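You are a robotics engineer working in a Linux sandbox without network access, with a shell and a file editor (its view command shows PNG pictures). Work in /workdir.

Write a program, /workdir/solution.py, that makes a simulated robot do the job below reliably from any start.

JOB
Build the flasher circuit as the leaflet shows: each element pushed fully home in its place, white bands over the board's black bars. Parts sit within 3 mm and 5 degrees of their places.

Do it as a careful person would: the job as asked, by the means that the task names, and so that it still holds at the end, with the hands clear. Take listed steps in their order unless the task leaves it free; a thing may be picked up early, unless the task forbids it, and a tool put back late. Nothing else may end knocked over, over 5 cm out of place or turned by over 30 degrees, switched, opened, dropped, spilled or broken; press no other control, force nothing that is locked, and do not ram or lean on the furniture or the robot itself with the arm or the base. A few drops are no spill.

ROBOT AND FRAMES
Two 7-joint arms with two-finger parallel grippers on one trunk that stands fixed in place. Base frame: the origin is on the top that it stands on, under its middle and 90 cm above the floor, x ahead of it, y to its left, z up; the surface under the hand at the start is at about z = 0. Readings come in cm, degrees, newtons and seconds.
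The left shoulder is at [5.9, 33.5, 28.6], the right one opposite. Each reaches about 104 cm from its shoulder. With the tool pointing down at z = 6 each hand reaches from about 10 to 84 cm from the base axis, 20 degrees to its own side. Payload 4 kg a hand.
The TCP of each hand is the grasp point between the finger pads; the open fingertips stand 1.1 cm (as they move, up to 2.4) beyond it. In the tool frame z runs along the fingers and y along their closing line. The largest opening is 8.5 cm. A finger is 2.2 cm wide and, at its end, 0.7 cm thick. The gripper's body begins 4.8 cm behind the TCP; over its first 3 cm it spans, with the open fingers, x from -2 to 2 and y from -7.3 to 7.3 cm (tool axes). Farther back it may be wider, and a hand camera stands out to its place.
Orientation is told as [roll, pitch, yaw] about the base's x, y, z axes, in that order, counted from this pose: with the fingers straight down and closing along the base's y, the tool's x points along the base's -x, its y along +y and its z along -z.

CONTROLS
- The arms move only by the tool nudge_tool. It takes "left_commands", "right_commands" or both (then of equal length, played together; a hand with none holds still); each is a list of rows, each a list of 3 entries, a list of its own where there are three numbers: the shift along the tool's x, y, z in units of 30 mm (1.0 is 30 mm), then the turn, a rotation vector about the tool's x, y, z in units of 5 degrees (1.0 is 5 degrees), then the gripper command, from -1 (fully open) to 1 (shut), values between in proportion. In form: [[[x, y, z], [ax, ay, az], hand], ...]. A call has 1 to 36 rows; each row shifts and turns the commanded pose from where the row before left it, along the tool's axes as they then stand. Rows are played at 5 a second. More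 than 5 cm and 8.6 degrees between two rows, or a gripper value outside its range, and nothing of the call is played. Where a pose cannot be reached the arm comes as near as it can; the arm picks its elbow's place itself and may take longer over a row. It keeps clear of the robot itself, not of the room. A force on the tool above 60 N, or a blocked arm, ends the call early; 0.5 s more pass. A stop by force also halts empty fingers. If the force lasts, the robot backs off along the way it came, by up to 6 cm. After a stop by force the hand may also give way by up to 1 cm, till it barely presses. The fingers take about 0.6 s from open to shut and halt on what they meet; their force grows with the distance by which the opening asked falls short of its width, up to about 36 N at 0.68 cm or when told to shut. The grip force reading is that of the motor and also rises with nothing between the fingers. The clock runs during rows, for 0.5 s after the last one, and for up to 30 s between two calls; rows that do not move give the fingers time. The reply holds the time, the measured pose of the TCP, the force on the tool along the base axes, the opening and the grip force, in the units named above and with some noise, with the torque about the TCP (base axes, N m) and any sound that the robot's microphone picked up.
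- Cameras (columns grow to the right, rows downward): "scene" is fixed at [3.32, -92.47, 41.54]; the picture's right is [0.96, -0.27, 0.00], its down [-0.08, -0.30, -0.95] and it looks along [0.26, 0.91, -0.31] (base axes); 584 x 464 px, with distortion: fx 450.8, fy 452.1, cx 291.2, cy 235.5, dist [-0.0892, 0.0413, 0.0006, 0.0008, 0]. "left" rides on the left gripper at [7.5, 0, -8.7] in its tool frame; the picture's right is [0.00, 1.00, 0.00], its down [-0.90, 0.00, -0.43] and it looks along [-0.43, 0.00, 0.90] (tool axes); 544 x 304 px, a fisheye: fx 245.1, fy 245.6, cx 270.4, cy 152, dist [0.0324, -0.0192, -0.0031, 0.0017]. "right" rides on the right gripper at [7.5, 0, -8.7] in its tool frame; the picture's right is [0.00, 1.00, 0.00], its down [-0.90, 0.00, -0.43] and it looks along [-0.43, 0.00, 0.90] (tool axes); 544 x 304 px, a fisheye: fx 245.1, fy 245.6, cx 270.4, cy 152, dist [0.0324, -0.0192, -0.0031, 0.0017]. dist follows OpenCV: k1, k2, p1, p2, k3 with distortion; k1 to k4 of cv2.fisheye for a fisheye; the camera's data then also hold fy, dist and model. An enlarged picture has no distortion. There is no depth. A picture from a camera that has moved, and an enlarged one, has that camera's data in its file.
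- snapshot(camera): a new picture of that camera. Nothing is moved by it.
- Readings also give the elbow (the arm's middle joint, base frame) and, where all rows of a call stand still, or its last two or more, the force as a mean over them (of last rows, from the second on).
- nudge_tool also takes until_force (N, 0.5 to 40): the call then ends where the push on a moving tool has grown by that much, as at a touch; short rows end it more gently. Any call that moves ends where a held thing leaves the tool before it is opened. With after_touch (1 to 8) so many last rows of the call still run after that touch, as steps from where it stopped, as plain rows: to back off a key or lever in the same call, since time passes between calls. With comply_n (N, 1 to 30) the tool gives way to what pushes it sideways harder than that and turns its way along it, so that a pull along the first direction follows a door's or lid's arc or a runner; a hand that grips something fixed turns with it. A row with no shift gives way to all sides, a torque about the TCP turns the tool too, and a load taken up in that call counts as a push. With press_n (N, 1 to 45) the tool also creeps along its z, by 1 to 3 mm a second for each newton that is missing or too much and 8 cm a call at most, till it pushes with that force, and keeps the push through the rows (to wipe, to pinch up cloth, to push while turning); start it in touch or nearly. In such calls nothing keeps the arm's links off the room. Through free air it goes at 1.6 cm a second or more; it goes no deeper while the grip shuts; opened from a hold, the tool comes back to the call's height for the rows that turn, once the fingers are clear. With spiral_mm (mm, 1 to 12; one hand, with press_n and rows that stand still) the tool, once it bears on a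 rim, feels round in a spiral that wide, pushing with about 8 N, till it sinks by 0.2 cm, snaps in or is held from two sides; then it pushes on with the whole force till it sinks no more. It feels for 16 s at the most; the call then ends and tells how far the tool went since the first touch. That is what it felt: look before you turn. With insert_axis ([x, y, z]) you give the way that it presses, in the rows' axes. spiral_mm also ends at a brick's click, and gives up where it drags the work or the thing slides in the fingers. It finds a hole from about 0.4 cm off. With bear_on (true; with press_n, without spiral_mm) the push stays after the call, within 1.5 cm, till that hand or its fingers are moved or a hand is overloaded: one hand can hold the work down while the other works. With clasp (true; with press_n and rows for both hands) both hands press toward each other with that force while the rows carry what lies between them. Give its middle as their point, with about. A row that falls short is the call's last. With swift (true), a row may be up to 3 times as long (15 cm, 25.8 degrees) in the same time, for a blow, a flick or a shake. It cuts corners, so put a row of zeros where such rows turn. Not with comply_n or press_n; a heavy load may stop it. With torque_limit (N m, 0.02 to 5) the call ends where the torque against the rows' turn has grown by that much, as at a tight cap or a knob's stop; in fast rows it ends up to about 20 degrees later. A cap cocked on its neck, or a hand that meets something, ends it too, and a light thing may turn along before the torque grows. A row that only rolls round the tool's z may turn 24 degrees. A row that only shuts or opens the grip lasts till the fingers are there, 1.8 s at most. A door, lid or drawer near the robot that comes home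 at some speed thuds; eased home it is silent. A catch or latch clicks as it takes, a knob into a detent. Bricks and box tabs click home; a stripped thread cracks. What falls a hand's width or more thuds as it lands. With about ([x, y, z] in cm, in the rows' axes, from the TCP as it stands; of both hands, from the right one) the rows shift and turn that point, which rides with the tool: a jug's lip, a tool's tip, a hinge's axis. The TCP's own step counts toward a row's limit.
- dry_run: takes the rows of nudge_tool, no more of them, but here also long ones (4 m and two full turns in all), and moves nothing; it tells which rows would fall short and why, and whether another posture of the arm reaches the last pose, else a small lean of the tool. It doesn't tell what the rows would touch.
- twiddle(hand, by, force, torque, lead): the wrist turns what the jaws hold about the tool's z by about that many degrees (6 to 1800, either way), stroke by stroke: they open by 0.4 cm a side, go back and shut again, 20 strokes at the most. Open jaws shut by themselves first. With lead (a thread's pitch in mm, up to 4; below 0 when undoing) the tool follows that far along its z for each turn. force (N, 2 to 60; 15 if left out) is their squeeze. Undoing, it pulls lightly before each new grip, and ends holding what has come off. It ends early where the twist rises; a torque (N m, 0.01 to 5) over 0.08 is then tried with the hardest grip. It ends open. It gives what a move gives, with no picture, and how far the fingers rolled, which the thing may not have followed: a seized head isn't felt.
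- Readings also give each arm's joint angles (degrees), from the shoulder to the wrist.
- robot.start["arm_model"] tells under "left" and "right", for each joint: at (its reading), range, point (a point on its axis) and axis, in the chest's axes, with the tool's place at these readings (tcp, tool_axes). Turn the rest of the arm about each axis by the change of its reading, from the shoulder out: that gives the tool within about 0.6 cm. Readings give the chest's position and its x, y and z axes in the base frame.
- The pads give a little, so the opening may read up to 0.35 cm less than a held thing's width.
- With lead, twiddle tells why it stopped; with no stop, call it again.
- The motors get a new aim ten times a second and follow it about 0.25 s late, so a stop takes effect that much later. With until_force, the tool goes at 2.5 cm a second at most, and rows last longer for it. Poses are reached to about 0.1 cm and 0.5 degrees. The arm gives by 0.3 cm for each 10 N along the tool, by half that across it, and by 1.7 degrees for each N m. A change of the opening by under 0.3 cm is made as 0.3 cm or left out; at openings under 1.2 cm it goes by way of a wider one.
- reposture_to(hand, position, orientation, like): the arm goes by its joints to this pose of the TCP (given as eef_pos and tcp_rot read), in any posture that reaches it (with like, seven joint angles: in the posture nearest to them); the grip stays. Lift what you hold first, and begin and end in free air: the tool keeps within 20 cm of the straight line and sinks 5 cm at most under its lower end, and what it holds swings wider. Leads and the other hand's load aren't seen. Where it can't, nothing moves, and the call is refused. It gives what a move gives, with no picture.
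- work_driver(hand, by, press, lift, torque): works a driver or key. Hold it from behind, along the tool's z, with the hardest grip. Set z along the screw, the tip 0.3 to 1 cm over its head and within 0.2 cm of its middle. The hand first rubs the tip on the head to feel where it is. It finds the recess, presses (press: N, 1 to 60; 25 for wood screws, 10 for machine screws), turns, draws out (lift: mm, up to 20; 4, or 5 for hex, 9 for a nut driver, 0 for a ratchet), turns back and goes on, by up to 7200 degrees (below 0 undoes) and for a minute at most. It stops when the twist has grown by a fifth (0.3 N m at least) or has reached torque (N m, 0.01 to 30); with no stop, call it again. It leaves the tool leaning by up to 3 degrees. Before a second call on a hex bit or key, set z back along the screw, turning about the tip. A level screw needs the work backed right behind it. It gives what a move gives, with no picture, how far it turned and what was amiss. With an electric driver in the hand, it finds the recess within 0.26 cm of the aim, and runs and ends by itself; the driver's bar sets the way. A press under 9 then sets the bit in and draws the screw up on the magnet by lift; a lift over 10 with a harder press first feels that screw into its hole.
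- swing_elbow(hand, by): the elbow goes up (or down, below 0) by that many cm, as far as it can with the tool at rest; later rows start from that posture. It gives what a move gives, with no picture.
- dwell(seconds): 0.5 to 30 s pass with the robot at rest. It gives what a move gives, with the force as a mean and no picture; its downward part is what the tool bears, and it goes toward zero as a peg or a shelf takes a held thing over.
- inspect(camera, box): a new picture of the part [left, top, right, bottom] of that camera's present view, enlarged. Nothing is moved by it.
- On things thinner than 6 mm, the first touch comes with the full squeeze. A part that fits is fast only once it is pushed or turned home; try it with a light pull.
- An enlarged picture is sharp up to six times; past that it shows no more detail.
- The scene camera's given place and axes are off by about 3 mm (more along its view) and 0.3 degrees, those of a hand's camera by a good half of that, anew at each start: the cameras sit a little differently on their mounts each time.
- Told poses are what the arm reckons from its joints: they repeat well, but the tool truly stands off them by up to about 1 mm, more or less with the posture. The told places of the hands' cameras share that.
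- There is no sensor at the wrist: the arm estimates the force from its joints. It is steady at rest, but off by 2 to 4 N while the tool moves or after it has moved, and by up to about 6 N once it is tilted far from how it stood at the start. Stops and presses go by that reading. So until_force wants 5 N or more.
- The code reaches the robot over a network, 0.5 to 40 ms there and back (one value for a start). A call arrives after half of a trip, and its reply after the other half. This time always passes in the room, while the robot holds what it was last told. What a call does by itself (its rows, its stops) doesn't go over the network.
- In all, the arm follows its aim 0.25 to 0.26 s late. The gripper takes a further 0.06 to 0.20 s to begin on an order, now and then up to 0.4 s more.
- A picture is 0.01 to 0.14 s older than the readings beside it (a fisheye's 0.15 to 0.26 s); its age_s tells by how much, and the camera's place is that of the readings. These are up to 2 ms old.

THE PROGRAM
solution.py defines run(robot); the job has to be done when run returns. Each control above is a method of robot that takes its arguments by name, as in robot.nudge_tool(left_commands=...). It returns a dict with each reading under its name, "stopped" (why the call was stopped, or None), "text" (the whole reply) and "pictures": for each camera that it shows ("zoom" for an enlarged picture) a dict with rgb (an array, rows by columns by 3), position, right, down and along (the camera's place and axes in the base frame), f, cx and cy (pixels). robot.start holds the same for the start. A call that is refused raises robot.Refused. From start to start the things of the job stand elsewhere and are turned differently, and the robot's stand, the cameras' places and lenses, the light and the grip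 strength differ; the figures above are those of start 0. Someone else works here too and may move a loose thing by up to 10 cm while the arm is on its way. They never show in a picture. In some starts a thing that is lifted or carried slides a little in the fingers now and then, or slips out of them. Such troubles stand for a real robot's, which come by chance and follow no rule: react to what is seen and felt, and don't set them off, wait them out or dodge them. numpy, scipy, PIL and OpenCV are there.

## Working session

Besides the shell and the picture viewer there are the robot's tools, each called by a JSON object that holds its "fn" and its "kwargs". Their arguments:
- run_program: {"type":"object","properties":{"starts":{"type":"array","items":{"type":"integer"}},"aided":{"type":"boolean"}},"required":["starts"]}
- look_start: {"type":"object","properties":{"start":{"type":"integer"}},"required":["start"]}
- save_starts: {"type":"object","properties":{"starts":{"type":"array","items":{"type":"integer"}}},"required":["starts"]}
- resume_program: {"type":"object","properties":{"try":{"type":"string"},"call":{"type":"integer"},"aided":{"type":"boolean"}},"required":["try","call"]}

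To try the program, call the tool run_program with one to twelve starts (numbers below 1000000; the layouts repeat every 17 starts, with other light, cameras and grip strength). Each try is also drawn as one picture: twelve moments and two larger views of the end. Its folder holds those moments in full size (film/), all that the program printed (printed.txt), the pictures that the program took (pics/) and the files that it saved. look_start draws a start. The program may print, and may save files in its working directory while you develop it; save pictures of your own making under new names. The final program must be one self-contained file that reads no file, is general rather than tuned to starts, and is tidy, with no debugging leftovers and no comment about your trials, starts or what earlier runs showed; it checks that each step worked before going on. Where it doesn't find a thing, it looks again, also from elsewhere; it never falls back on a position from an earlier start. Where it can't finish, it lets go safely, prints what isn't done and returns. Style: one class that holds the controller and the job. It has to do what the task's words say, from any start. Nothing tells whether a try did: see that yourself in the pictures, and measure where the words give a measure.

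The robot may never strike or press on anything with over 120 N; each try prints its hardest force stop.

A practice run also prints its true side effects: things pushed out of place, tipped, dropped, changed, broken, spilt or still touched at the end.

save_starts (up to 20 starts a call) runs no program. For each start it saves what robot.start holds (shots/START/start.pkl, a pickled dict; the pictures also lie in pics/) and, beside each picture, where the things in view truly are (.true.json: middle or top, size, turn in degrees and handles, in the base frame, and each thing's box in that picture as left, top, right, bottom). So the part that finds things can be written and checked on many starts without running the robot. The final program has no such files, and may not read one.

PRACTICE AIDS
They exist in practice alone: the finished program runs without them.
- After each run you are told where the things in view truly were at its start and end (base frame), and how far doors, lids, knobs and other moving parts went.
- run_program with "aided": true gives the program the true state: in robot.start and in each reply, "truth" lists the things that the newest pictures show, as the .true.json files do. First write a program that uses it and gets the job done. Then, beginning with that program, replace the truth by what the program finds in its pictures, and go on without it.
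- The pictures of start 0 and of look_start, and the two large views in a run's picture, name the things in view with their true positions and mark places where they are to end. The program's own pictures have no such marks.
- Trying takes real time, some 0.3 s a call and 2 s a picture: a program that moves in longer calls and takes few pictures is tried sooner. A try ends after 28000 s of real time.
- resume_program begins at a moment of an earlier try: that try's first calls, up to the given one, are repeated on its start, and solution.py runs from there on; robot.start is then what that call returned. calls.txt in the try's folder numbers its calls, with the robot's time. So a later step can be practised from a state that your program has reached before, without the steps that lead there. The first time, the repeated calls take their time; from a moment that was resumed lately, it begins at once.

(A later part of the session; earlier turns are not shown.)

```bash
cd /workdir/dev; ls; cat build.sh mk.sh; wc -l p*.py main.py; cat show.sh sum.sh
```

```text
__pycache__
boardmeas.py
build.sh
dbg.py
e1.py
e2.py
e3.py
e4.py
ed.py
exp1.py
exp2.py
exp3.py
ikpred.py
kin.py
load.py
main.py
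main_013.py
meas.py
mini.py
mk.sh
mont.py
mosaic.py
p0_head.py
p1_arm.py
p2_board.py
p3_colour.py
p4_fit.py
p5_scene.py
p6_grasp.py
p7_job.py
redo.py
show.sh
sum.sh
t1.py
t10.py
t11.py
t12.py
t13.py
t14.py
t15.py
t16.py
t17.py
t18.py
t19.py
t2.py
t20.py
t21.py
t22.py
t23.py
t24.py
t25.py
t26.py
t27.py
t28.py
t3.py
t4.py
t5.py
t6.py
t7.py
t8.py
t9.py
v1.py
viz.py
wrap.py
#!/bin/bash
cd /workdir/dev; cat p[0-9]_*.py | grep -v '^#GLOBALS' > main.py
#!/bin/bash
# usage: [DROPS=0.15] [LIMIT=2600] mk.sh [resume.pkl]
cd /workdir/dev; ./build.sh; (echo "import os; os.environ['OMP_NUM_THREADS']=os.environ['OPENBLAS_NUM_THREADS']='1'"; cat main.py wrap.py; echo "RESUME = '$1'; DROPS = ${DROPS:-0}; DRAGS = ${DRAGS:-0}; LIMIT = ${LIMIT:-2400}") > ../solution.py; python3 -m py_compile ../solution.py && python3 -m pyflakes ../solution.py 2>/dev/null | head
   205 p0_head.py
   362 p1_arm.py
   217 p2_board.py
    93 p3_colour.py
   235 p4_fit.py
   216 p5_scene.py
   394 p6_grasp.py
   253 p7_job.py
  1974 main.py
  3949 total
show () 
{ 
    awk -v a=$2 -v b=$3 '($1=="@"||$1=="#") && $2>=a && $2<=b' ${RUN:-015}_start$1/log.txt | grep -v inspect | sed 's/head pan, tilt: \[[^]]*\]//; s/the commanded pose is now the measured one//; s/the force on the tool changed by as much as was asked for/FORCE/' | cut -c1-${4:-210};
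    echo
}
ev () 
{ 
    awk -v a=$2 -v b=$3 '($1=="@") && $2>=a && $2<=b' ${RUN:-015}_start$1/log.txt | cut -c1-${4:-170};
    echo
}
for s in $1_*; do L=$s/log.txt; echo "$s fills $(grep -c FILL $L) inj $(grep -c INJECT $L) slip $(grep -c 'left the tool' $L) nosnap $(grep -c 'plug_in True False' $L) plugF $(grep -c 'plug_in False' $L) feelF $(grep -c 'feel_in False' $L) spiral $(grep -c 'spiral h' $L) high $(grep -c 'judge high' $L) gone $(grep -c 'judge gone' $L) turned $(grep -c 'judge turned' $L) grabF $(grep -c 'grab False' $L) hoF $(grep -c 'hand_over False' $L) refF $(grep -c 'refresh False' $L) put $(grep -c put_down $L) over $(grep -c look_over $L) drag $(grep -c dragged $L) leant $(grep -c leant $L) rep $(grep -c ' rep ' $L) ref $(grep -c REFUSED $L) $(tail -1 $L | cut -c1-40) $(cat $s/printed.txt | head -2)"; done
```

```bash
cd /workdir/dev; cat p0_head.py p1_arm.py
```

```text
"""Builds the flasher circuit on its plug-in board.

Lengths are in cm and angles in radians unless a name says otherwise. A pose is a 4 x 4 matrix in the base
frame. An element's own frame sits in the middle of its body: x along it, y across it, z from its pins to its
top. The board's frame sits in the middle of its top: x away from the reader, y to the reader's left.
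"""
import bisect
import itertools
import warnings
from types import SimpleNamespace as Record

import cv2
import numpy as np
from scipy import ndimage
from scipy.optimize import least_squares
from scipy.spatial.transform import Rotation

HANDS = ("left", "right")
OTHER = {"left": "right", "right": "left"}
SIDE = {"left": 1, "right": -1}
DOWN = np.diag([-1.0, 1.0, -1.0])
UP = np.array([0.0, 0.0, 1.0])
CUBE_TURNS = Rotation.create_group("O").as_matrix().round()
CAMERA_AT = np.array([7.5, 0.0, -8.7])
CAMERA_LEAN = np.radians(25.5)
WIDE_BOXES = ([95, 0, 275, 180], [265, 0, 445, 180])
HOVER = 8.0
TOUCH, EASE, PUSHES = 8.0, 18.0, (33.0, 44.0)
GIVE = 0.044
GOES = 12
HARD = 8.0
FAIR = {"link": 0.38, "switch": 0.45}

# The kit. Places are listed in the leaflet's order: kind, x, y and the turn of the element in degrees.
PLACES = [
    ("transistor", -5.0, 8.0, 0), ("transistor", -5.0, -12.2, 0),
    ("capacitor", -0.8, 2.9, 90), ("capacitor", -0.8, -9.1, 90),
    ("yellow resistor", 2.0, 7.05, 0), ("yellow resistor", 2.0, -13.15, 0),
    ("blue resistor", 6.4, -0.9, 0), ("blue resistor", 6.4, -5.3, 0),
    ("green lamp", 6.4, -13.15, 0), ("red lamp", 6.4, 7.05, 0),
    ("link", -4.2, -0.9, 0), ("link", -4.2, -5.3, 0), ("link", -8.8, 10.8, 90),
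    ("switch", 6.4, 13.2, 0), ("diode", 2.0, 13.2, 0), ("fuse", -2.4, 13.2, 0),
]
KINDS = list(dict.fromkeys(place[0] for place in PLACES))
BANDED = ("capacitor", "green lamp", "red lamp", "diode")
KEYED = BANDED + ("transistor",)
SLABS = ("rack", "tray")
JUNCTIONS = [(9.18, 7.05), (9.18, -0.9), (9.18, -5.3), (-0.8, 7.05), (-0.8, -0.9), (-0.8, -5.3),
             (-0.8, -13.15), (-8.8, 7.05)]
BOARD = np.array([21.0, 31.0, 2.4])
HALF = {kind: np.array([1.8, 0.85, 1.25]) for kind in KINDS}
HALF.update({"transistor": np.array([1.8, 1.8, 1.25]), "link": np.array([1.8, 0.85, 0.95])})
PINS = {kind: np.array([[0.95, 0.0], [-0.95, 0.0]]) for kind in KINDS}
PINS["transistor"] = np.array([[0.95, -0.95], [-0.95, -0.95], [0.0, 0.95]])
PIN_LENGTH, PIN_RADIUS, SOCKET_RADIUS, SOCKET_RIM, BEVEL = 1.5, 0.2, 0.25, 0.1, 0.1
BAND, BAR, RING = 0.55, 1.65, 1.22
SYMBOL = [((0, 0.42), (0, 1.65)), ((-0.65, 0.42), (0.65, 0.42)), ((0.3, 0.42), (0.95, -0.7)),
          ((-0.3, 0.42), (-0.95, -0.7)), ((0.95, -0.7), (1.55, -0.7)), ((-0.95, -0.7), (-1.55, -0.7))]
HALF.update({"rack": np.array([12.5, 4.8, 1.0]), "tray": np.array([14.0, 6.6, 0.35])})
LEAFLET, LEAFLET_LEAN = (19.5, 42.0, 32.0), np.radians(30)

# Colours beside the board's white, as logarithms: red over green, blue over green, brightness.
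COLOURS = {
    "table": (0.09, -0.14, -0.41), "wood": (0.28, -0.44, -0.55), "link": (0.01, -0.02, 0.0),
    "switch": (-0.01, 0.04, -0.5), "transistor": (0.02, 0.02, -1.5), "capacitor": (-1.0, 0.0, -0.8),
    "yellow resistor": (0.2, -1.25, -0.55), "blue resistor": (-0.5, 0.58, -0.78), "fuse": (0.35, 0.64, -0.72),
    "green lamp": (-0.75, -0.62, -0.95), "red lamp": (1.15, -0.05, -0.98), "diode": (0.67, -0.9, -0.78),
}
NAMES = list(COLOURS)
LOOK_ALIKE = (("link", "switch"), ("switch", "transistor"))
#GLOBALS

def pose_of(rotation=None, position=None):
    """A pose, or a stack of poses, from rotation matrices and positions."""
    rotation = np.eye(3) if rotation is None else np.asarray(rotation, float)
    position = np.zeros(3) if position is None else np.asarray(position, float)
    pose = np.zeros(np.broadcast_shapes(rotation.shape[:-2], position.shape[:-1]) + (4, 4))
    pose[..., :3, :3], pose[..., :3, 3], pose[..., 3, 3] = rotation, position, 1.0
    return pose


def shift(x=0.0, y=0.0, z=0.0):
    return pose_of(position=np.stack(np.broadcast_arrays(x, y, z), -1))


def turn(x=0.0, y=0.0, z=0.0):
    vector = np.stack(np.broadcast_arrays(x, y, z), -1).astype(float)
    return pose_of(Rotation.from_rotvec(vector.reshape(-1, 3)).as_matrix().reshape(vector.shape + (3,)))


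def twist(vector):
    """The pose made of a shift and a rotation vector, six numbers along the last axis."""
    parts = np.moveaxis(np.asarray(vector, float), -1, 0)
    return shift(*parts[:3]) @ turn(*parts[3:6])


def inverse(pose):
    back = np.swapaxes(pose[..., :3, :3], -1, -2)
    return pose_of(back, -(back @ pose[..., :3, 3:])[..., 0])


def carry(pose, points):
    """Points (n, 3) of the frame of each pose, told in the outer frame."""
    return points @ np.swapaxes(pose[..., :3, :3], -1, -2) + pose[..., None, :3, 3]


def angle_of(pose):
    return np.arccos(np.clip((np.trace(pose[..., :3, :3], axis1=-2, axis2=-1) - 1) / 2, -1, 1))


def length(vectors):
    return np.sqrt(np.einsum("...i,...i->...", vectors, vectors))


def unit(vectors):
    return vectors / np.maximum(length(vectors), 1e-9)[..., None]


def aligned(pose, direction, goal):
    """The pose turned about its own middle by the least that takes a direction to a goal."""
    axis = np.cross(direction, goal)
    spin = unit(axis) * np.arctan2(length(axis), direction @ goal)
    return pose_of(turn(*spin)[:3, :3] @ pose[:3, :3], pose[:3, 3])


def best_of(options):
    """Of pairs of a thing and its merit, the one with the highest merit."""
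    return max(options, key=lambda option: option[1])


def between(start, goal, step=4.5, swing=np.radians(8)):
    """Evenly spaced poses on the straight way from start (left out) to goal."""
    move = goal[:3, 3] - start[:3, 3]
    spin = Rotation.from_matrix(start[:3, :3].T @ goal[:3, :3]).as_rotvec()
    count = max(1, int(np.ceil(max(length(move) / step, length(spin) / swing))))
    share = np.arange(1, count + 1)[:, None] / count
    return pose_of(start[:3, :3] @ turn(*(share * spin).T)[:, :3, :3], start[:3, 3] + share * move)


def block(frame, low, high):
    """A box as (pose of its middle, half sizes), from two of its corners in a frame."""
    low, high = np.asarray(low, float), np.asarray(high, float)
    return frame @ shift(*(low + high) / 2), np.abs(high - low) / 2


def corners_of(half):
    return np.array(list(itertools.product((-1, 1), repeat=3))) * half


def distance_to(boxes, points):
    """Signed distance from each point to the nearest of the boxes."""
    nearest = np.full(points.shape[:-1], 99.0)
    for pose, half in boxes:
        over = np.abs((points - pose[:3, 3]) @ pose[:3, :3]) - half
        worst = np.maximum(np.maximum(over[..., 0], over[..., 1]), over[..., 2])
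        nearest = np.minimum(nearest, length(np.maximum(over, 0)) + np.minimum(worst, 0))
    return nearest


def hidden_by(boxes, eye, points):
    """Whether a box stands between the eye and each point."""
    hidden = np.zeros(points.shape[:-1], bool)
    for pose, half in boxes:
        start = (eye - pose[:3, 3]) @ pose[:3, :3]
        way = (points - eye) @ pose[:3, :3] + 1e-9
        middle, spread = -start / way, np.abs(half / way)
        enter, leave = (middle - spread).max(-1), (middle + spread).min(-1)
        hidden |= (enter < leave) & (enter < 1) & (leave > 0)
    return hidden


def sample(image, pixels):
    """Bilinear values of an image at pixel places of any shape."""
    flat = pixels.reshape(-1, 2).astype(np.float32)
    padded = np.concatenate([flat, np.zeros((-len(flat) % 512 or 512, 2), np.float32)]).reshape(-1, 512, 2)
    values = cv2.remap(image, padded, None, cv2.INTER_LINEAR, borderMode=cv2.BORDER_REPLICATE)
    return values.reshape((-1,) + image.shape[2:])[:len(flat)].reshape(pixels.shape[:-1] + image.shape[2:])


class Flasher:
    """The controller of both arms and the job that they do."""

    def __init__(self, robot):
        self.robot = robot
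        self.state = robot.start
        self.random = np.random.default_rng(0)
        self.arm = {hand: self.read_arm(hand) for hand in HANDS}
        self.aim = {hand: self.tool(hand) for hand in HANDS}
        self.grip = {hand: -1.0 for hand in HANDS}
        self.held = {hand: None for hand in HANDS}
        self.mount = {hand: np.zeros(7) for hand in HANDS}
        self.white = {hand: np.zeros(3, np.float32) for hand in HANDS}
        self.colours = dict(COLOURS)
        self.snaps = 0
        self.board = None
        self.fixtures = None
        self.slabs = []
        self.parts = []
        self.misses = []
        self.phantoms = []
        self.outlines = {}
        self.places = [Record(kind=kind, frame=shift(x, y) @ turn(z=np.radians(spin)), part=None, tricky=False)
                       for kind, x, y, spin in PLACES]
        middles, radii = self.spheres("left", self.joints("left"))
        self.wall = max(46.0, (middles[0, :, 1] + radii).max() - 1.0)

    # ---- readings and kinematics ----

    def tool(self, hand):
        rotation = Rotation.from_euler("xyz", self.state[hand + "_tcp_rot"], degrees=True).as_matrix()
        return pose_of(rotation @ DOWN, self.state[hand + "_eef_pos"])

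    def joints(self, hand):
        return np.radians(self.state[hand + "_joint angles"])

    def gap(self, hand):
        return self.state[hand + "_finger_gap"]

    def force(self, hand):
        return np.array(self.state[hand + "_wrist_force"])

    def holding(self, hand):
        """Whether the fingers are still as far apart as the element in them is wide."""
        return self.held[hand] is not None and -0.55 < self.gap(hand) - self.held[hand].width < 0.3

    def read_arm(self, hand):
        model = self.state["arm_model"][hand]
        chest = pose_of(np.transpose(self.state["chest axes"]), self.state["chest position"])
        axes = unit(np.array(model["axis"]) @ chest[:3, :3].T)
        cross = np.cross(np.eye(3), axes[:, None])
        tool = pose_of(Rotation.from_matrix(np.transpose(model["tool_axes"])).as_matrix(), model["tcp"])
        low, high = np.radians(model["range"]).T
        return Record(at=np.radians(model["at"]), points=carry(chest, np.array(model["point"])), axes=axes,
                      cross=cross, square=cross @ cross, tool=chest @ tool, low=low, high=high)

    def forward(self, hand, angles):
        """Tool poses, joint places and joint axes for a stack of postures."""
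        arm = self.arm[hand]
        change = (np.atleast_2d(angles) - arm.at)[..., None, None]
        turns = np.eye(3) + np.sin(change) * arm.cross + (1 - np.cos(change)) * arm.square
        rotation, offset = np.eye(3), np.zeros((len(turns), 3))
        points, axes = np.empty((2, len(turns), 7, 3))
        for joint in range(7):
            points[:, joint], axes[:, joint] = rotation @ arm.points[joint] + offset, rotation @ arm.axes[joint]
            rotation = rotation @ turns[:, joint]
            offset = points[:, joint] - rotation @ arm.points[joint]
        return pose_of(rotation, offset) @ arm.tool, points, axes

    def reach(self, hand, goals, angles, rounds, spare=None):
        """Postures that reach the goals by the least joint motion, and by how much each still misses."""
        arm, angles = self.arm[hand], np.atleast_2d(angles)
        for index in range(rounds + 1):
            tools, points, axes = self.forward(hand, angles)
            spin = Rotation.from_matrix(goals[..., :3, :3] @ np.swapaxes(tools[:, :3, :3], 1, 2)).as_rotvec()
            error = np.hstack([(goals[..., :3, 3] - tools[:, :3, 3]) / 30, spin])
            if index == rounds or np.abs(error).max() < 1e-3:
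                break
            lever = np.concatenate([np.cross(axes, tools[:, None, :3, 3] - points) / 30, axes], 2)
            normal = np.swapaxes(lever, 1, 2) @ lever + 1e-3 * np.eye(6)
            step = (lever @ np.linalg.solve(normal, error[..., None]))[..., 0]
            angles = angles + step * np.minimum(1, 0.5 / (np.abs(step).max(1, keepdims=True) + 1e-9))
            if spare is not None:
                angles = np.clip(angles, arm.low + spare, arm.high - spare)
        return angles, length(error)

    def spare(self, hand, angles):
        """How far each joint is from the nearer of its ends."""
        return np.minimum(angles - self.arm[hand].low, self.arm[hand].high - angles)

    def follow(self, hand, angles, poses):
        """The postures through which rows along these poses take the arm, and whether it can keep to them."""
        angles = np.atleast_2d(angles)
        track, fine = [], np.ones(len(angles), bool)
        for pose in poses:
            moved, miss = self.reach(hand, pose, angles, 3)
            fine &= (miss < 4e-3) & (np.abs(moved - angles).max(1) < 0.4) & (self.spare(hand, moved).min(1) > 0.05)
            angles = moved
            track.append(moved)
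        return np.stack(track, 1), fine

    # ---- the robot's shape and the room ----

    @staticmethod
    def tip(gap):
        """How far the fingertips stand beyond the TCP."""
        return np.interp(gap, [0, 1.7, 2.5, 3.6, 4.7, 6.4, 8.5], [2.38, 2.4, 2.37, 2.28, 2.14, 1.8, 1.12])

    def hand_boxes(self, gap):
        """The gripper in its tool frame: both pads first, then the rest of the fingers, the body and camera."""
        tip, inner, frame = self.tip(gap), gap / 2, np.eye(4)
        finger = [(1.1, 0.0, 0.73, 3.75, 0.0), (0.8, 0.7, 1.35, 3.9, 0.68), (0.8, 1.3, 1.9, 3.9, 2.0),
                  (1.5, 0.0, 3.1, 5.4, 3.7), (1.9, -0.3, 3.1 + (3.9 - inner) / 2, 7.3, 5.4)]
        boxes = [block(frame, (-wide, side * (inner + near), tip - back), (wide, side * (inner + far), tip - front))
                 for wide, near, far, back, front in finger for side in (-1, 1)]
        return boxes + [block(frame, low, high) for low, high in (
            ((-2, -7, -9), (2, 7, -4.8)), ((-3.8, -3.8, -14.5), (3.8, 3.8, -7.8)),
            ((-5.6, -2.2, -10.5), (-2, 2.2, -6.5)), ((6.0, -2.2, -12), (10, 2.2, -8.3)))]

    def hand_points(self, gap):
        """Points over the gripper's outside, close together on the fingers."""
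        gap = round(gap, 1)
        if gap not in self.outlines:
            points = []
            for index, (pose, half) in enumerate(self.hand_boxes(gap)):
                counts = np.ceil(2 * half / (0.4 if index < 4 else 0.8 if index < 8 else 1.8)).astype(int) + 1
                grid = np.stack(np.meshgrid(*(np.linspace(-1, 1, n) for n in counts)), -1).reshape(-1, 3)
                outside = (np.abs(grid[:, :2]).max(1) == 1) | (grid[:, 2] == 1)
                points.append(carry(pose, grid[outside] * half))
            self.outlines[gap] = np.vstack(points)
        return self.outlines[gap]

    def hand_clearance(self, tool, gap, boxes, fingers_only=False):
        """How far the gripper keeps from some boxes."""
        points = self.hand_points(gap)
        return distance_to(boxes, carry(tool, points[points[:, 2] > -2.0] if fingers_only else points)).min()

    def spheres(self, hand, angles, gap=None):
        """Balls that cover the arm (the first twelve), the hand and what it holds: middles and radii."""
        tools, points, _ = self.forward(hand, angles)
        gap = self.gap(hand) if gap is None else gap
        links = [(1, 3, 0.3, 5.5), (1, 3, 0.55, 5.5), (1, 3, 0.8, 6.0), (1, 3, 1.0, 7.0), (3, 5, 0.25, 6.0),
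                 (3, 5, 0.5, 5.0), (3, 5, 0.75, 5.0), (3, 5, 1.0, 5.8), (5, 6, 0.35, 4.8), (5, 6, 0.7, 4.4)]
        middles = np.stack([points[:, a] + share * (points[:, b] - points[:, a]) for a, b, share, _ in links], 1)
        balls = [(5.0, -2.2, -16.0, 3.5), (5.0, 2.2, -16.0, 3.5), (0, 0, -14.5, 4.4), (0, 0, -9.5, 4.2),
                 (8.0, 0, -10.0, 2.8), (-4.0, 0, -8.7, 2.8), (0, 0, -6.3, 2.6)]
        for side in (-1, 1):
            inner, tip = side * gap / 2, self.tip(gap)
            balls += [(0, side * 4.9, -6.6, 2.6), (0, inner + side * 1.6, tip - 4.8, 2.1),
                      (0, inner + side * 0.7, tip - 2.6, 1.4), (0, inner + side * 0.5, tip - 0.9, 1.3)]
        part = self.held[hand]
        if part is not None:
            balls += [(*carry(part.in_hand, np.array([[0, 0, -0.5]]))[0], 2.6 + 0.5 * (part.kind == "transistor"))]
        balls = np.array(balls)
        return np.concatenate([middles, carry(tools, balls[:, :3])], 1), np.r_[[link[3] for link in links], balls[:, 3]]

    @staticmethod
    def part_boxes(kind, pose):
        """An element's body, then its pins."""
        half = HALF[kind]
        return [(pose, half)] + [(pose @ shift(x, y, -half[2] - PIN_LENGTH / 2),
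                                  np.array([PIN_RADIUS, PIN_RADIUS, PIN_LENGTH / 2])) for x, y in PINS[kind]]

    def robot_boxes(self):
        """The robot's mast and the columns that its arms stand on."""
        boxes = [block(np.eye(4), (-10, -4.6, 0), (5.2, 4.6, 10.5)),
                 block(turn(y=-0.1), (-6, -2.8, 0), (2.5, 2.8, 120))]
        for hand, spin in itertools.product(HANDS, np.arange(4) * np.pi / 4):
            boxes.append(block(shift(*self.arm[hand].points[0, :2]) @ turn(z=spin), (-4.8, -2, 0), (4.8, 2, 22)))
        return boxes

    def board_box(self):
        return block(self.board, BOARD * (-0.5, -0.5, -1), BOARD * (0.5, 0.5, 0))

    def room(self):
        """What stands still, the table first. Until it has been looked at, the table counts as laden."""
        frame = np.eye(4)
        boxes = [block(frame, (-99, -199, -9), (199, 199, 0)), block(frame, (-99, self.wall, 0), (199, 199, 199)),
                 block(frame, (-99, -199, 0), (-9, 199, 199))] + self.robot_boxes()
        if self.fixtures is None:
            return boxes + [block(frame, (x, -199, 0), (199, 199, z)) for x, z in ((12, 9), (58, 27), (66, 199))]
        return boxes + [self.board_box()] + self.fixtures

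    def obstacles(self, near=None, within=20.0, without=None):
        """The room and the elements that lie in it, or those of them that come near a point."""
        boxes = self.room()
        for part in self.parts:
            if part is not without:
                boxes += self.part_boxes(part.kind, part.pose)
        return boxes if near is None else [box for box in boxes if distance_to([box], near) < within]

    def clearance(self, hand, angles, arm_only=False):
        """For each posture, how far the arm keeps from the room, from itself and from the other arm.

        With the wrist's roll near its end the arm may swing its elbow, which is then given more room.
        """
        angles = np.atleast_2d(angles)
        middles, radii = self.spheres(hand, angles)
        boxes = self.room() + [(pose @ shift(z=-0.6), half + (0, 0, 0.9)) for pose, half in self.bodies()]
        count = 12 if arm_only else len(radii)
        swing = 18 * np.maximum(0.3 - self.spare(hand, angles)[:, 6:], 0) * (np.abs(np.arange(count) - 3) < 3)
        clear = (distance_to(boxes, middles[:, :count]) - radii[:count] - swing).min(1)
        own = np.concatenate([middles[:, :3], self.arm[hand].points[[1]] - [[0, 0, 0], [0, 0, 8]]
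                              + np.zeros((len(angles), 1, 1))], 1)
        clear = np.minimum(clear, (length(middles[:, 7:, None] - own[:, None]) - radii[7:, None] - 5.5).min((1, 2)))
        others, sizes = self.spheres(OTHER[hand], self.joints(OTHER[hand]))
        apart = length(middles[:, :, None] - others[:, None]) - radii[:, None] - sizes
        if arm_only:
            apart[:, 12:, 12:] = 99.0
        shoulder = self.arm[OTHER[hand]].points[1] - [[0, 0, 0], [0, 0, 8]]
        beside = length(middles[:, :, None] - shoulder) - radii[:, None] - 6.5
        return np.minimum(clear, np.minimum(apart.min((1, 2)), beside.min((1, 2))))

    # ---- moving ----

    def play(self, hand, poses, rest=0, **options):
        """Rows through the poses, then some that stand still. Tells whether the call ran to its end."""
        rows, last = [], self.aim[hand]
        for pose in poses:
            for step in between(last, pose, 4.9, np.radians(8.5)):
                move = inverse(last) @ step
                spin = Rotation.from_matrix(move[:3, :3]).as_rotvec(degrees=True)
                rows.append([(move[:3, 3] / 3).tolist(), (spin / 5).tolist(), self.grip[hand]])
                last = step
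        rows += [[[0, 0, 0], [0, 0, 0], self.grip[hand]]] * rest
        for first in range(0, len(rows), 36):
            self.state = self.robot.nudge_tool(**{hand + "_commands": rows[first:first + 36]}, **options)
            self.snaps += "snap" in self.state["text"]
            if self.state["stopped"]:
                break
        miss = inverse(last) @ self.tool(hand)
        astray = 0.0 if length(self.force(hand)) > 12 else max(length(miss[:3, 3]), 15 * angle_of(miss))
        self.aim[hand] = self.tool(hand) if self.state["stopped"] or astray > 0.45 else last
        return not self.state["stopped"] and astray < 1.0

    def line(self, hand, goal, step=4.5, **options):
        return self.play(hand, between(self.aim[hand], goal, step), **options)

    def settle(self, hand, goal, within=0.04, rounds=3):
        """Small corrections until the measured pose is the goal."""
        for _ in range(rounds):
            miss = inverse(self.tool(hand)) @ goal
            if length(miss[:3, 3]) < within and angle_of(miss) < 0.005:
                break
            self.play(hand, [self.aim[hand] @ miss], rest=1)

    def set_gap(self, hand, gap):
        """Opens the fingers to a width; a width of zero shuts them on whatever is there."""
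        self.grip[hand] = float(np.clip(1 - gap / 4.25, -1, 1))
        self.play(hand, [], rest=1)
        if gap > 0 and abs(self.gap(hand) - gap) > 0.35:
            self.play(hand, [], rest=3)

    def repose(self, hand, angles):
        """One move by the joints."""
        goal = self.forward(hand, angles)[0][0]
        with warnings.catch_warnings():
            warnings.simplefilter("ignore")
            orientation = Rotation.from_matrix(goal[:3, :3] @ DOWN).as_euler("xyz", degrees=True)
        try:
            self.state = self.robot.reposture_to(hand=hand, position=goal[:3, 3].tolist(),
                                                 orientation=orientation.tolist(), like=np.degrees(angles).tolist())
        except self.robot.Refused:
            return False
        done = not self.state["stopped"] and length(self.tool(hand)[:3, 3] - goal[:3, 3]) < 1.0
        self.aim[hand] = goal if done else self.tool(hand)
        return done

    def strain(self, hand, angles):
        """How awkward each posture is: elbow swung aside, joints near their ends, far from where the arm is."""
        tight = np.minimum(self.spare(hand, angles) - (0.3, 0.3, 0.3, 0.3, 0.3, 0.3, 0.45), 0)
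        odd = 0.8 * angles[:, 2] ** 2 + 3 * np.minimum(angles[:, 1] + 0.15, 0) ** 2
        odd += 4 * np.minimum(angles[:, 5] - 0.3, 0) ** 2 + 6 * (tight ** 2).sum(1)
        return odd + 0.35 * np.abs(angles - self.joints(hand)).max(1)

    def seeds(self, hand, count):
        """Postures from which to search: the present one, then common ones."""
        spread = self.random.normal(size=(count, 7)) * (0.6, 0.2, 0.5, 0.2, 0.6, 0.3, 0)
        common = np.radians([20, 25, 0, 95, 0, 65, 0]) + spread
        common[:, 6] = np.linspace(-2.4, 2.4, count)
        common[0] = self.joints(hand)
        return common

    def postures(self, hand, goal, then=(), close=False, count=24):
        """Good postures at a goal from which rows along the poses in then can be played, the best first."""
        angles, miss = self.reach(hand, goal, self.seeds(hand, count), 25, spare=0.1)
        angles = angles[miss < 3e-3]
        if len(angles):
            clear = self.clearance(hand, angles, arm_only=close)
            cost = self.strain(hand, angles) + 0.3 * np.maximum(3 - clear, 0)
            angles = angles[np.argsort(cost)][clear[np.argsort(cost)] > 0.6]
        return angles[self.can_go_on(hand, angles, then)] if len(angles) else angles

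    def can_go_on(self, hand, angles, then):
        if not len(then):
            return np.ones(len(angles), bool)
        track, fine = self.follow(hand, angles, then)
        clear = self.clearance(hand, track.reshape(-1, 7), arm_only=True).reshape(track.shape[:2])
        return fine & (clear.min(1) > 0.4)

    def passable(self, hand, track):
        """Whether postures along a way keep clear, or at its ends at least as clear as the ends themselves."""
        clear = self.clearance(hand, track.reshape(-1, 7)).reshape(track.shape[:-1])
        ramp = np.linspace(0, 4, clear.shape[-1])
        needed = np.minimum(1.2, np.minimum(clear[..., :1] - 0.3 + ramp, clear[..., -1:] - 0.3 + ramp[::-1]))
        return (clear > needed).all(-1)

    def ways(self, hand, goal):
        """Ways by the joints to a posture, as lists of the postures at their bends."""
        start = self.joints(hand)
        steps = int(np.abs(goal - start).max() / 0.12) + 6
        if self.passable(hand, np.linspace(start, goal, steps)):
            yield [start, goal]
        arm = self.arm[hand]
        for spread in (0.2, 0.4, 0.7):
            share = self.random.uniform(0.2, 0.8, (40, 1))
            bends = start + share * (goal - start) + self.random.normal(size=(40, 7)) * spread
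            bends[:, 1] -= spread / 2
            bends = np.clip(bends, arm.low + 0.15, arm.high - 0.15)
            bends = bends[self.clearance(hand, bends) > 2.5]
            for bend in bends[np.argsort(np.abs(bends - start).max(1) + np.abs(bends - goal).max(1))][:12]:
                if self.passable(hand, np.vstack([np.linspace(start, bend, steps), np.linspace(bend, goal, steps)])):
                    yield [start, bend, goal]

    def rows_for(self, hand, way, goal, then):
        """Poses along a way, if rows through them leave the arm clear and in nearly the planned posture."""
        dense = np.vstack([np.linspace(a, b, 80) for a, b in zip(way, way[1:])])
        tools = self.forward(hand, dense)[0]
        moves = inverse(tools[:-1]) @ tools[1:]
        paces = np.maximum(length(moves[:, :3, 3]) / 4.2, angle_of(moves) / np.radians(7.5))
        gone = np.r_[0, np.cumsum(np.maximum(paces, np.abs(np.diff(dense, axis=0)).max(1) / 0.2))]
        marks = np.linspace(0, gone[-1], int(gone[-1]) + 2)[1:]
        poses = self.forward(hand, np.stack([np.interp(marks, gone, column) for column in dense.T], 1))[0]
        poses[-1] = goal
        track, fine = self.follow(hand, way[0], poses)
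        end, steady = track[:, -1], fine[0] and self.spare(hand, track[0])[:, ::2].min() > 0.33
        if steady and self.strain(hand, end)[0] < self.strain(hand, way[-1][None])[0] + 0.5:
            if self.clearance(hand, end, arm_only=True)[0] > 0.6 and self.can_go_on(hand, end, then)[0]:
                if self.passable(hand, np.vstack([way[0], track[0]])):
                    return poses
        return None

    def travel(self, hand, goal, then=(), postures=None):
        """Takes the tool through free air to a goal. Tells whether it got there, with whatever it carries."""
        if self.held[hand] is not None and not self.holding(hand):
            return False
        postures = self.postures(hand, goal, then) if postures is None else postures
        for angles in postures[:4]:
            for way in itertools.islice(self.ways(hand, angles), 2):
                poses = self.rows_for(hand, way, goal, then)
                if poses is not None:
                    self.play(hand, poses, rest=2)
                else:
                    all(self.repose(hand, stop) for a, b in zip(way, way[1:])
                        for stop in np.linspace(a, b, int(np.abs(b - a).max() / 1.6) + 2)[1:])
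                if self.held[hand] is not None and not self.holding(hand):
                    return False
                if self.state["stopped"] or "leant" in self.state["text"]:
                    self.back_off(hand, way[0])
                    return False
                miss = inverse(goal) @ self.aim[hand]
                if length(miss[:3, 3]) < 3 and angle_of(miss) < 0.2:
                    if poses is not None and np.allclose(miss, np.eye(4), atol=1e-4) or self.line(hand, goal, rest=2):
                        return self.held[hand] is None or self.holding(hand)
                if np.abs(self.joints(hand) - way[0]).max() > 0.02:
                    break
        return False

    def back_off(self, hand, start):
        """After meeting something, goes a little way back toward the posture that the move began in."""
        way = start - self.joints(hand)
        steps = self.joints(hand) + np.linspace(0, min(1.0, 0.3 / (np.abs(way).max() + 1e-6)), 5)[1:, None] * way
        self.play(hand, self.forward(hand, steps)[0])

    def park(self, hand):
        """Takes a hand to its own side, unless it is there already: high up if it is empty, else low."""
        spots = [(44, 0, 42, np.pi), (38, 6, 42, np.pi), (36, 1, 36, np.pi / 2)]
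        if self.held[hand] is not None:
            spots = [(36, 4, 16, np.pi / 2), (40, 6, 20, np.pi), (36, 1, 26, np.pi / 2)]
        aside = 30 if self.fixtures is None else max(30, 37 + SIDE[hand] * self.board[1, 3])
        goals = [shift(x, SIDE[hand] * (aside - y), z) @ turn(z=spin) @ pose_of(DOWN) for x, y, z, spin in spots]
        if any(length(self.tool(hand)[:3, 3] - goal[:3, 3]) < 1 for goal in goals):
            return True
        if any(self.travel(hand, goal) for goal in goals):
            return True
        if self.tool(hand)[2, 3] < 40:
            self.line(hand, shift(z=8) @ self.aim[hand], step=1.0, until_force=2 * TOUCH)
        return any(self.travel(hand, goal) for goal in goals)
```

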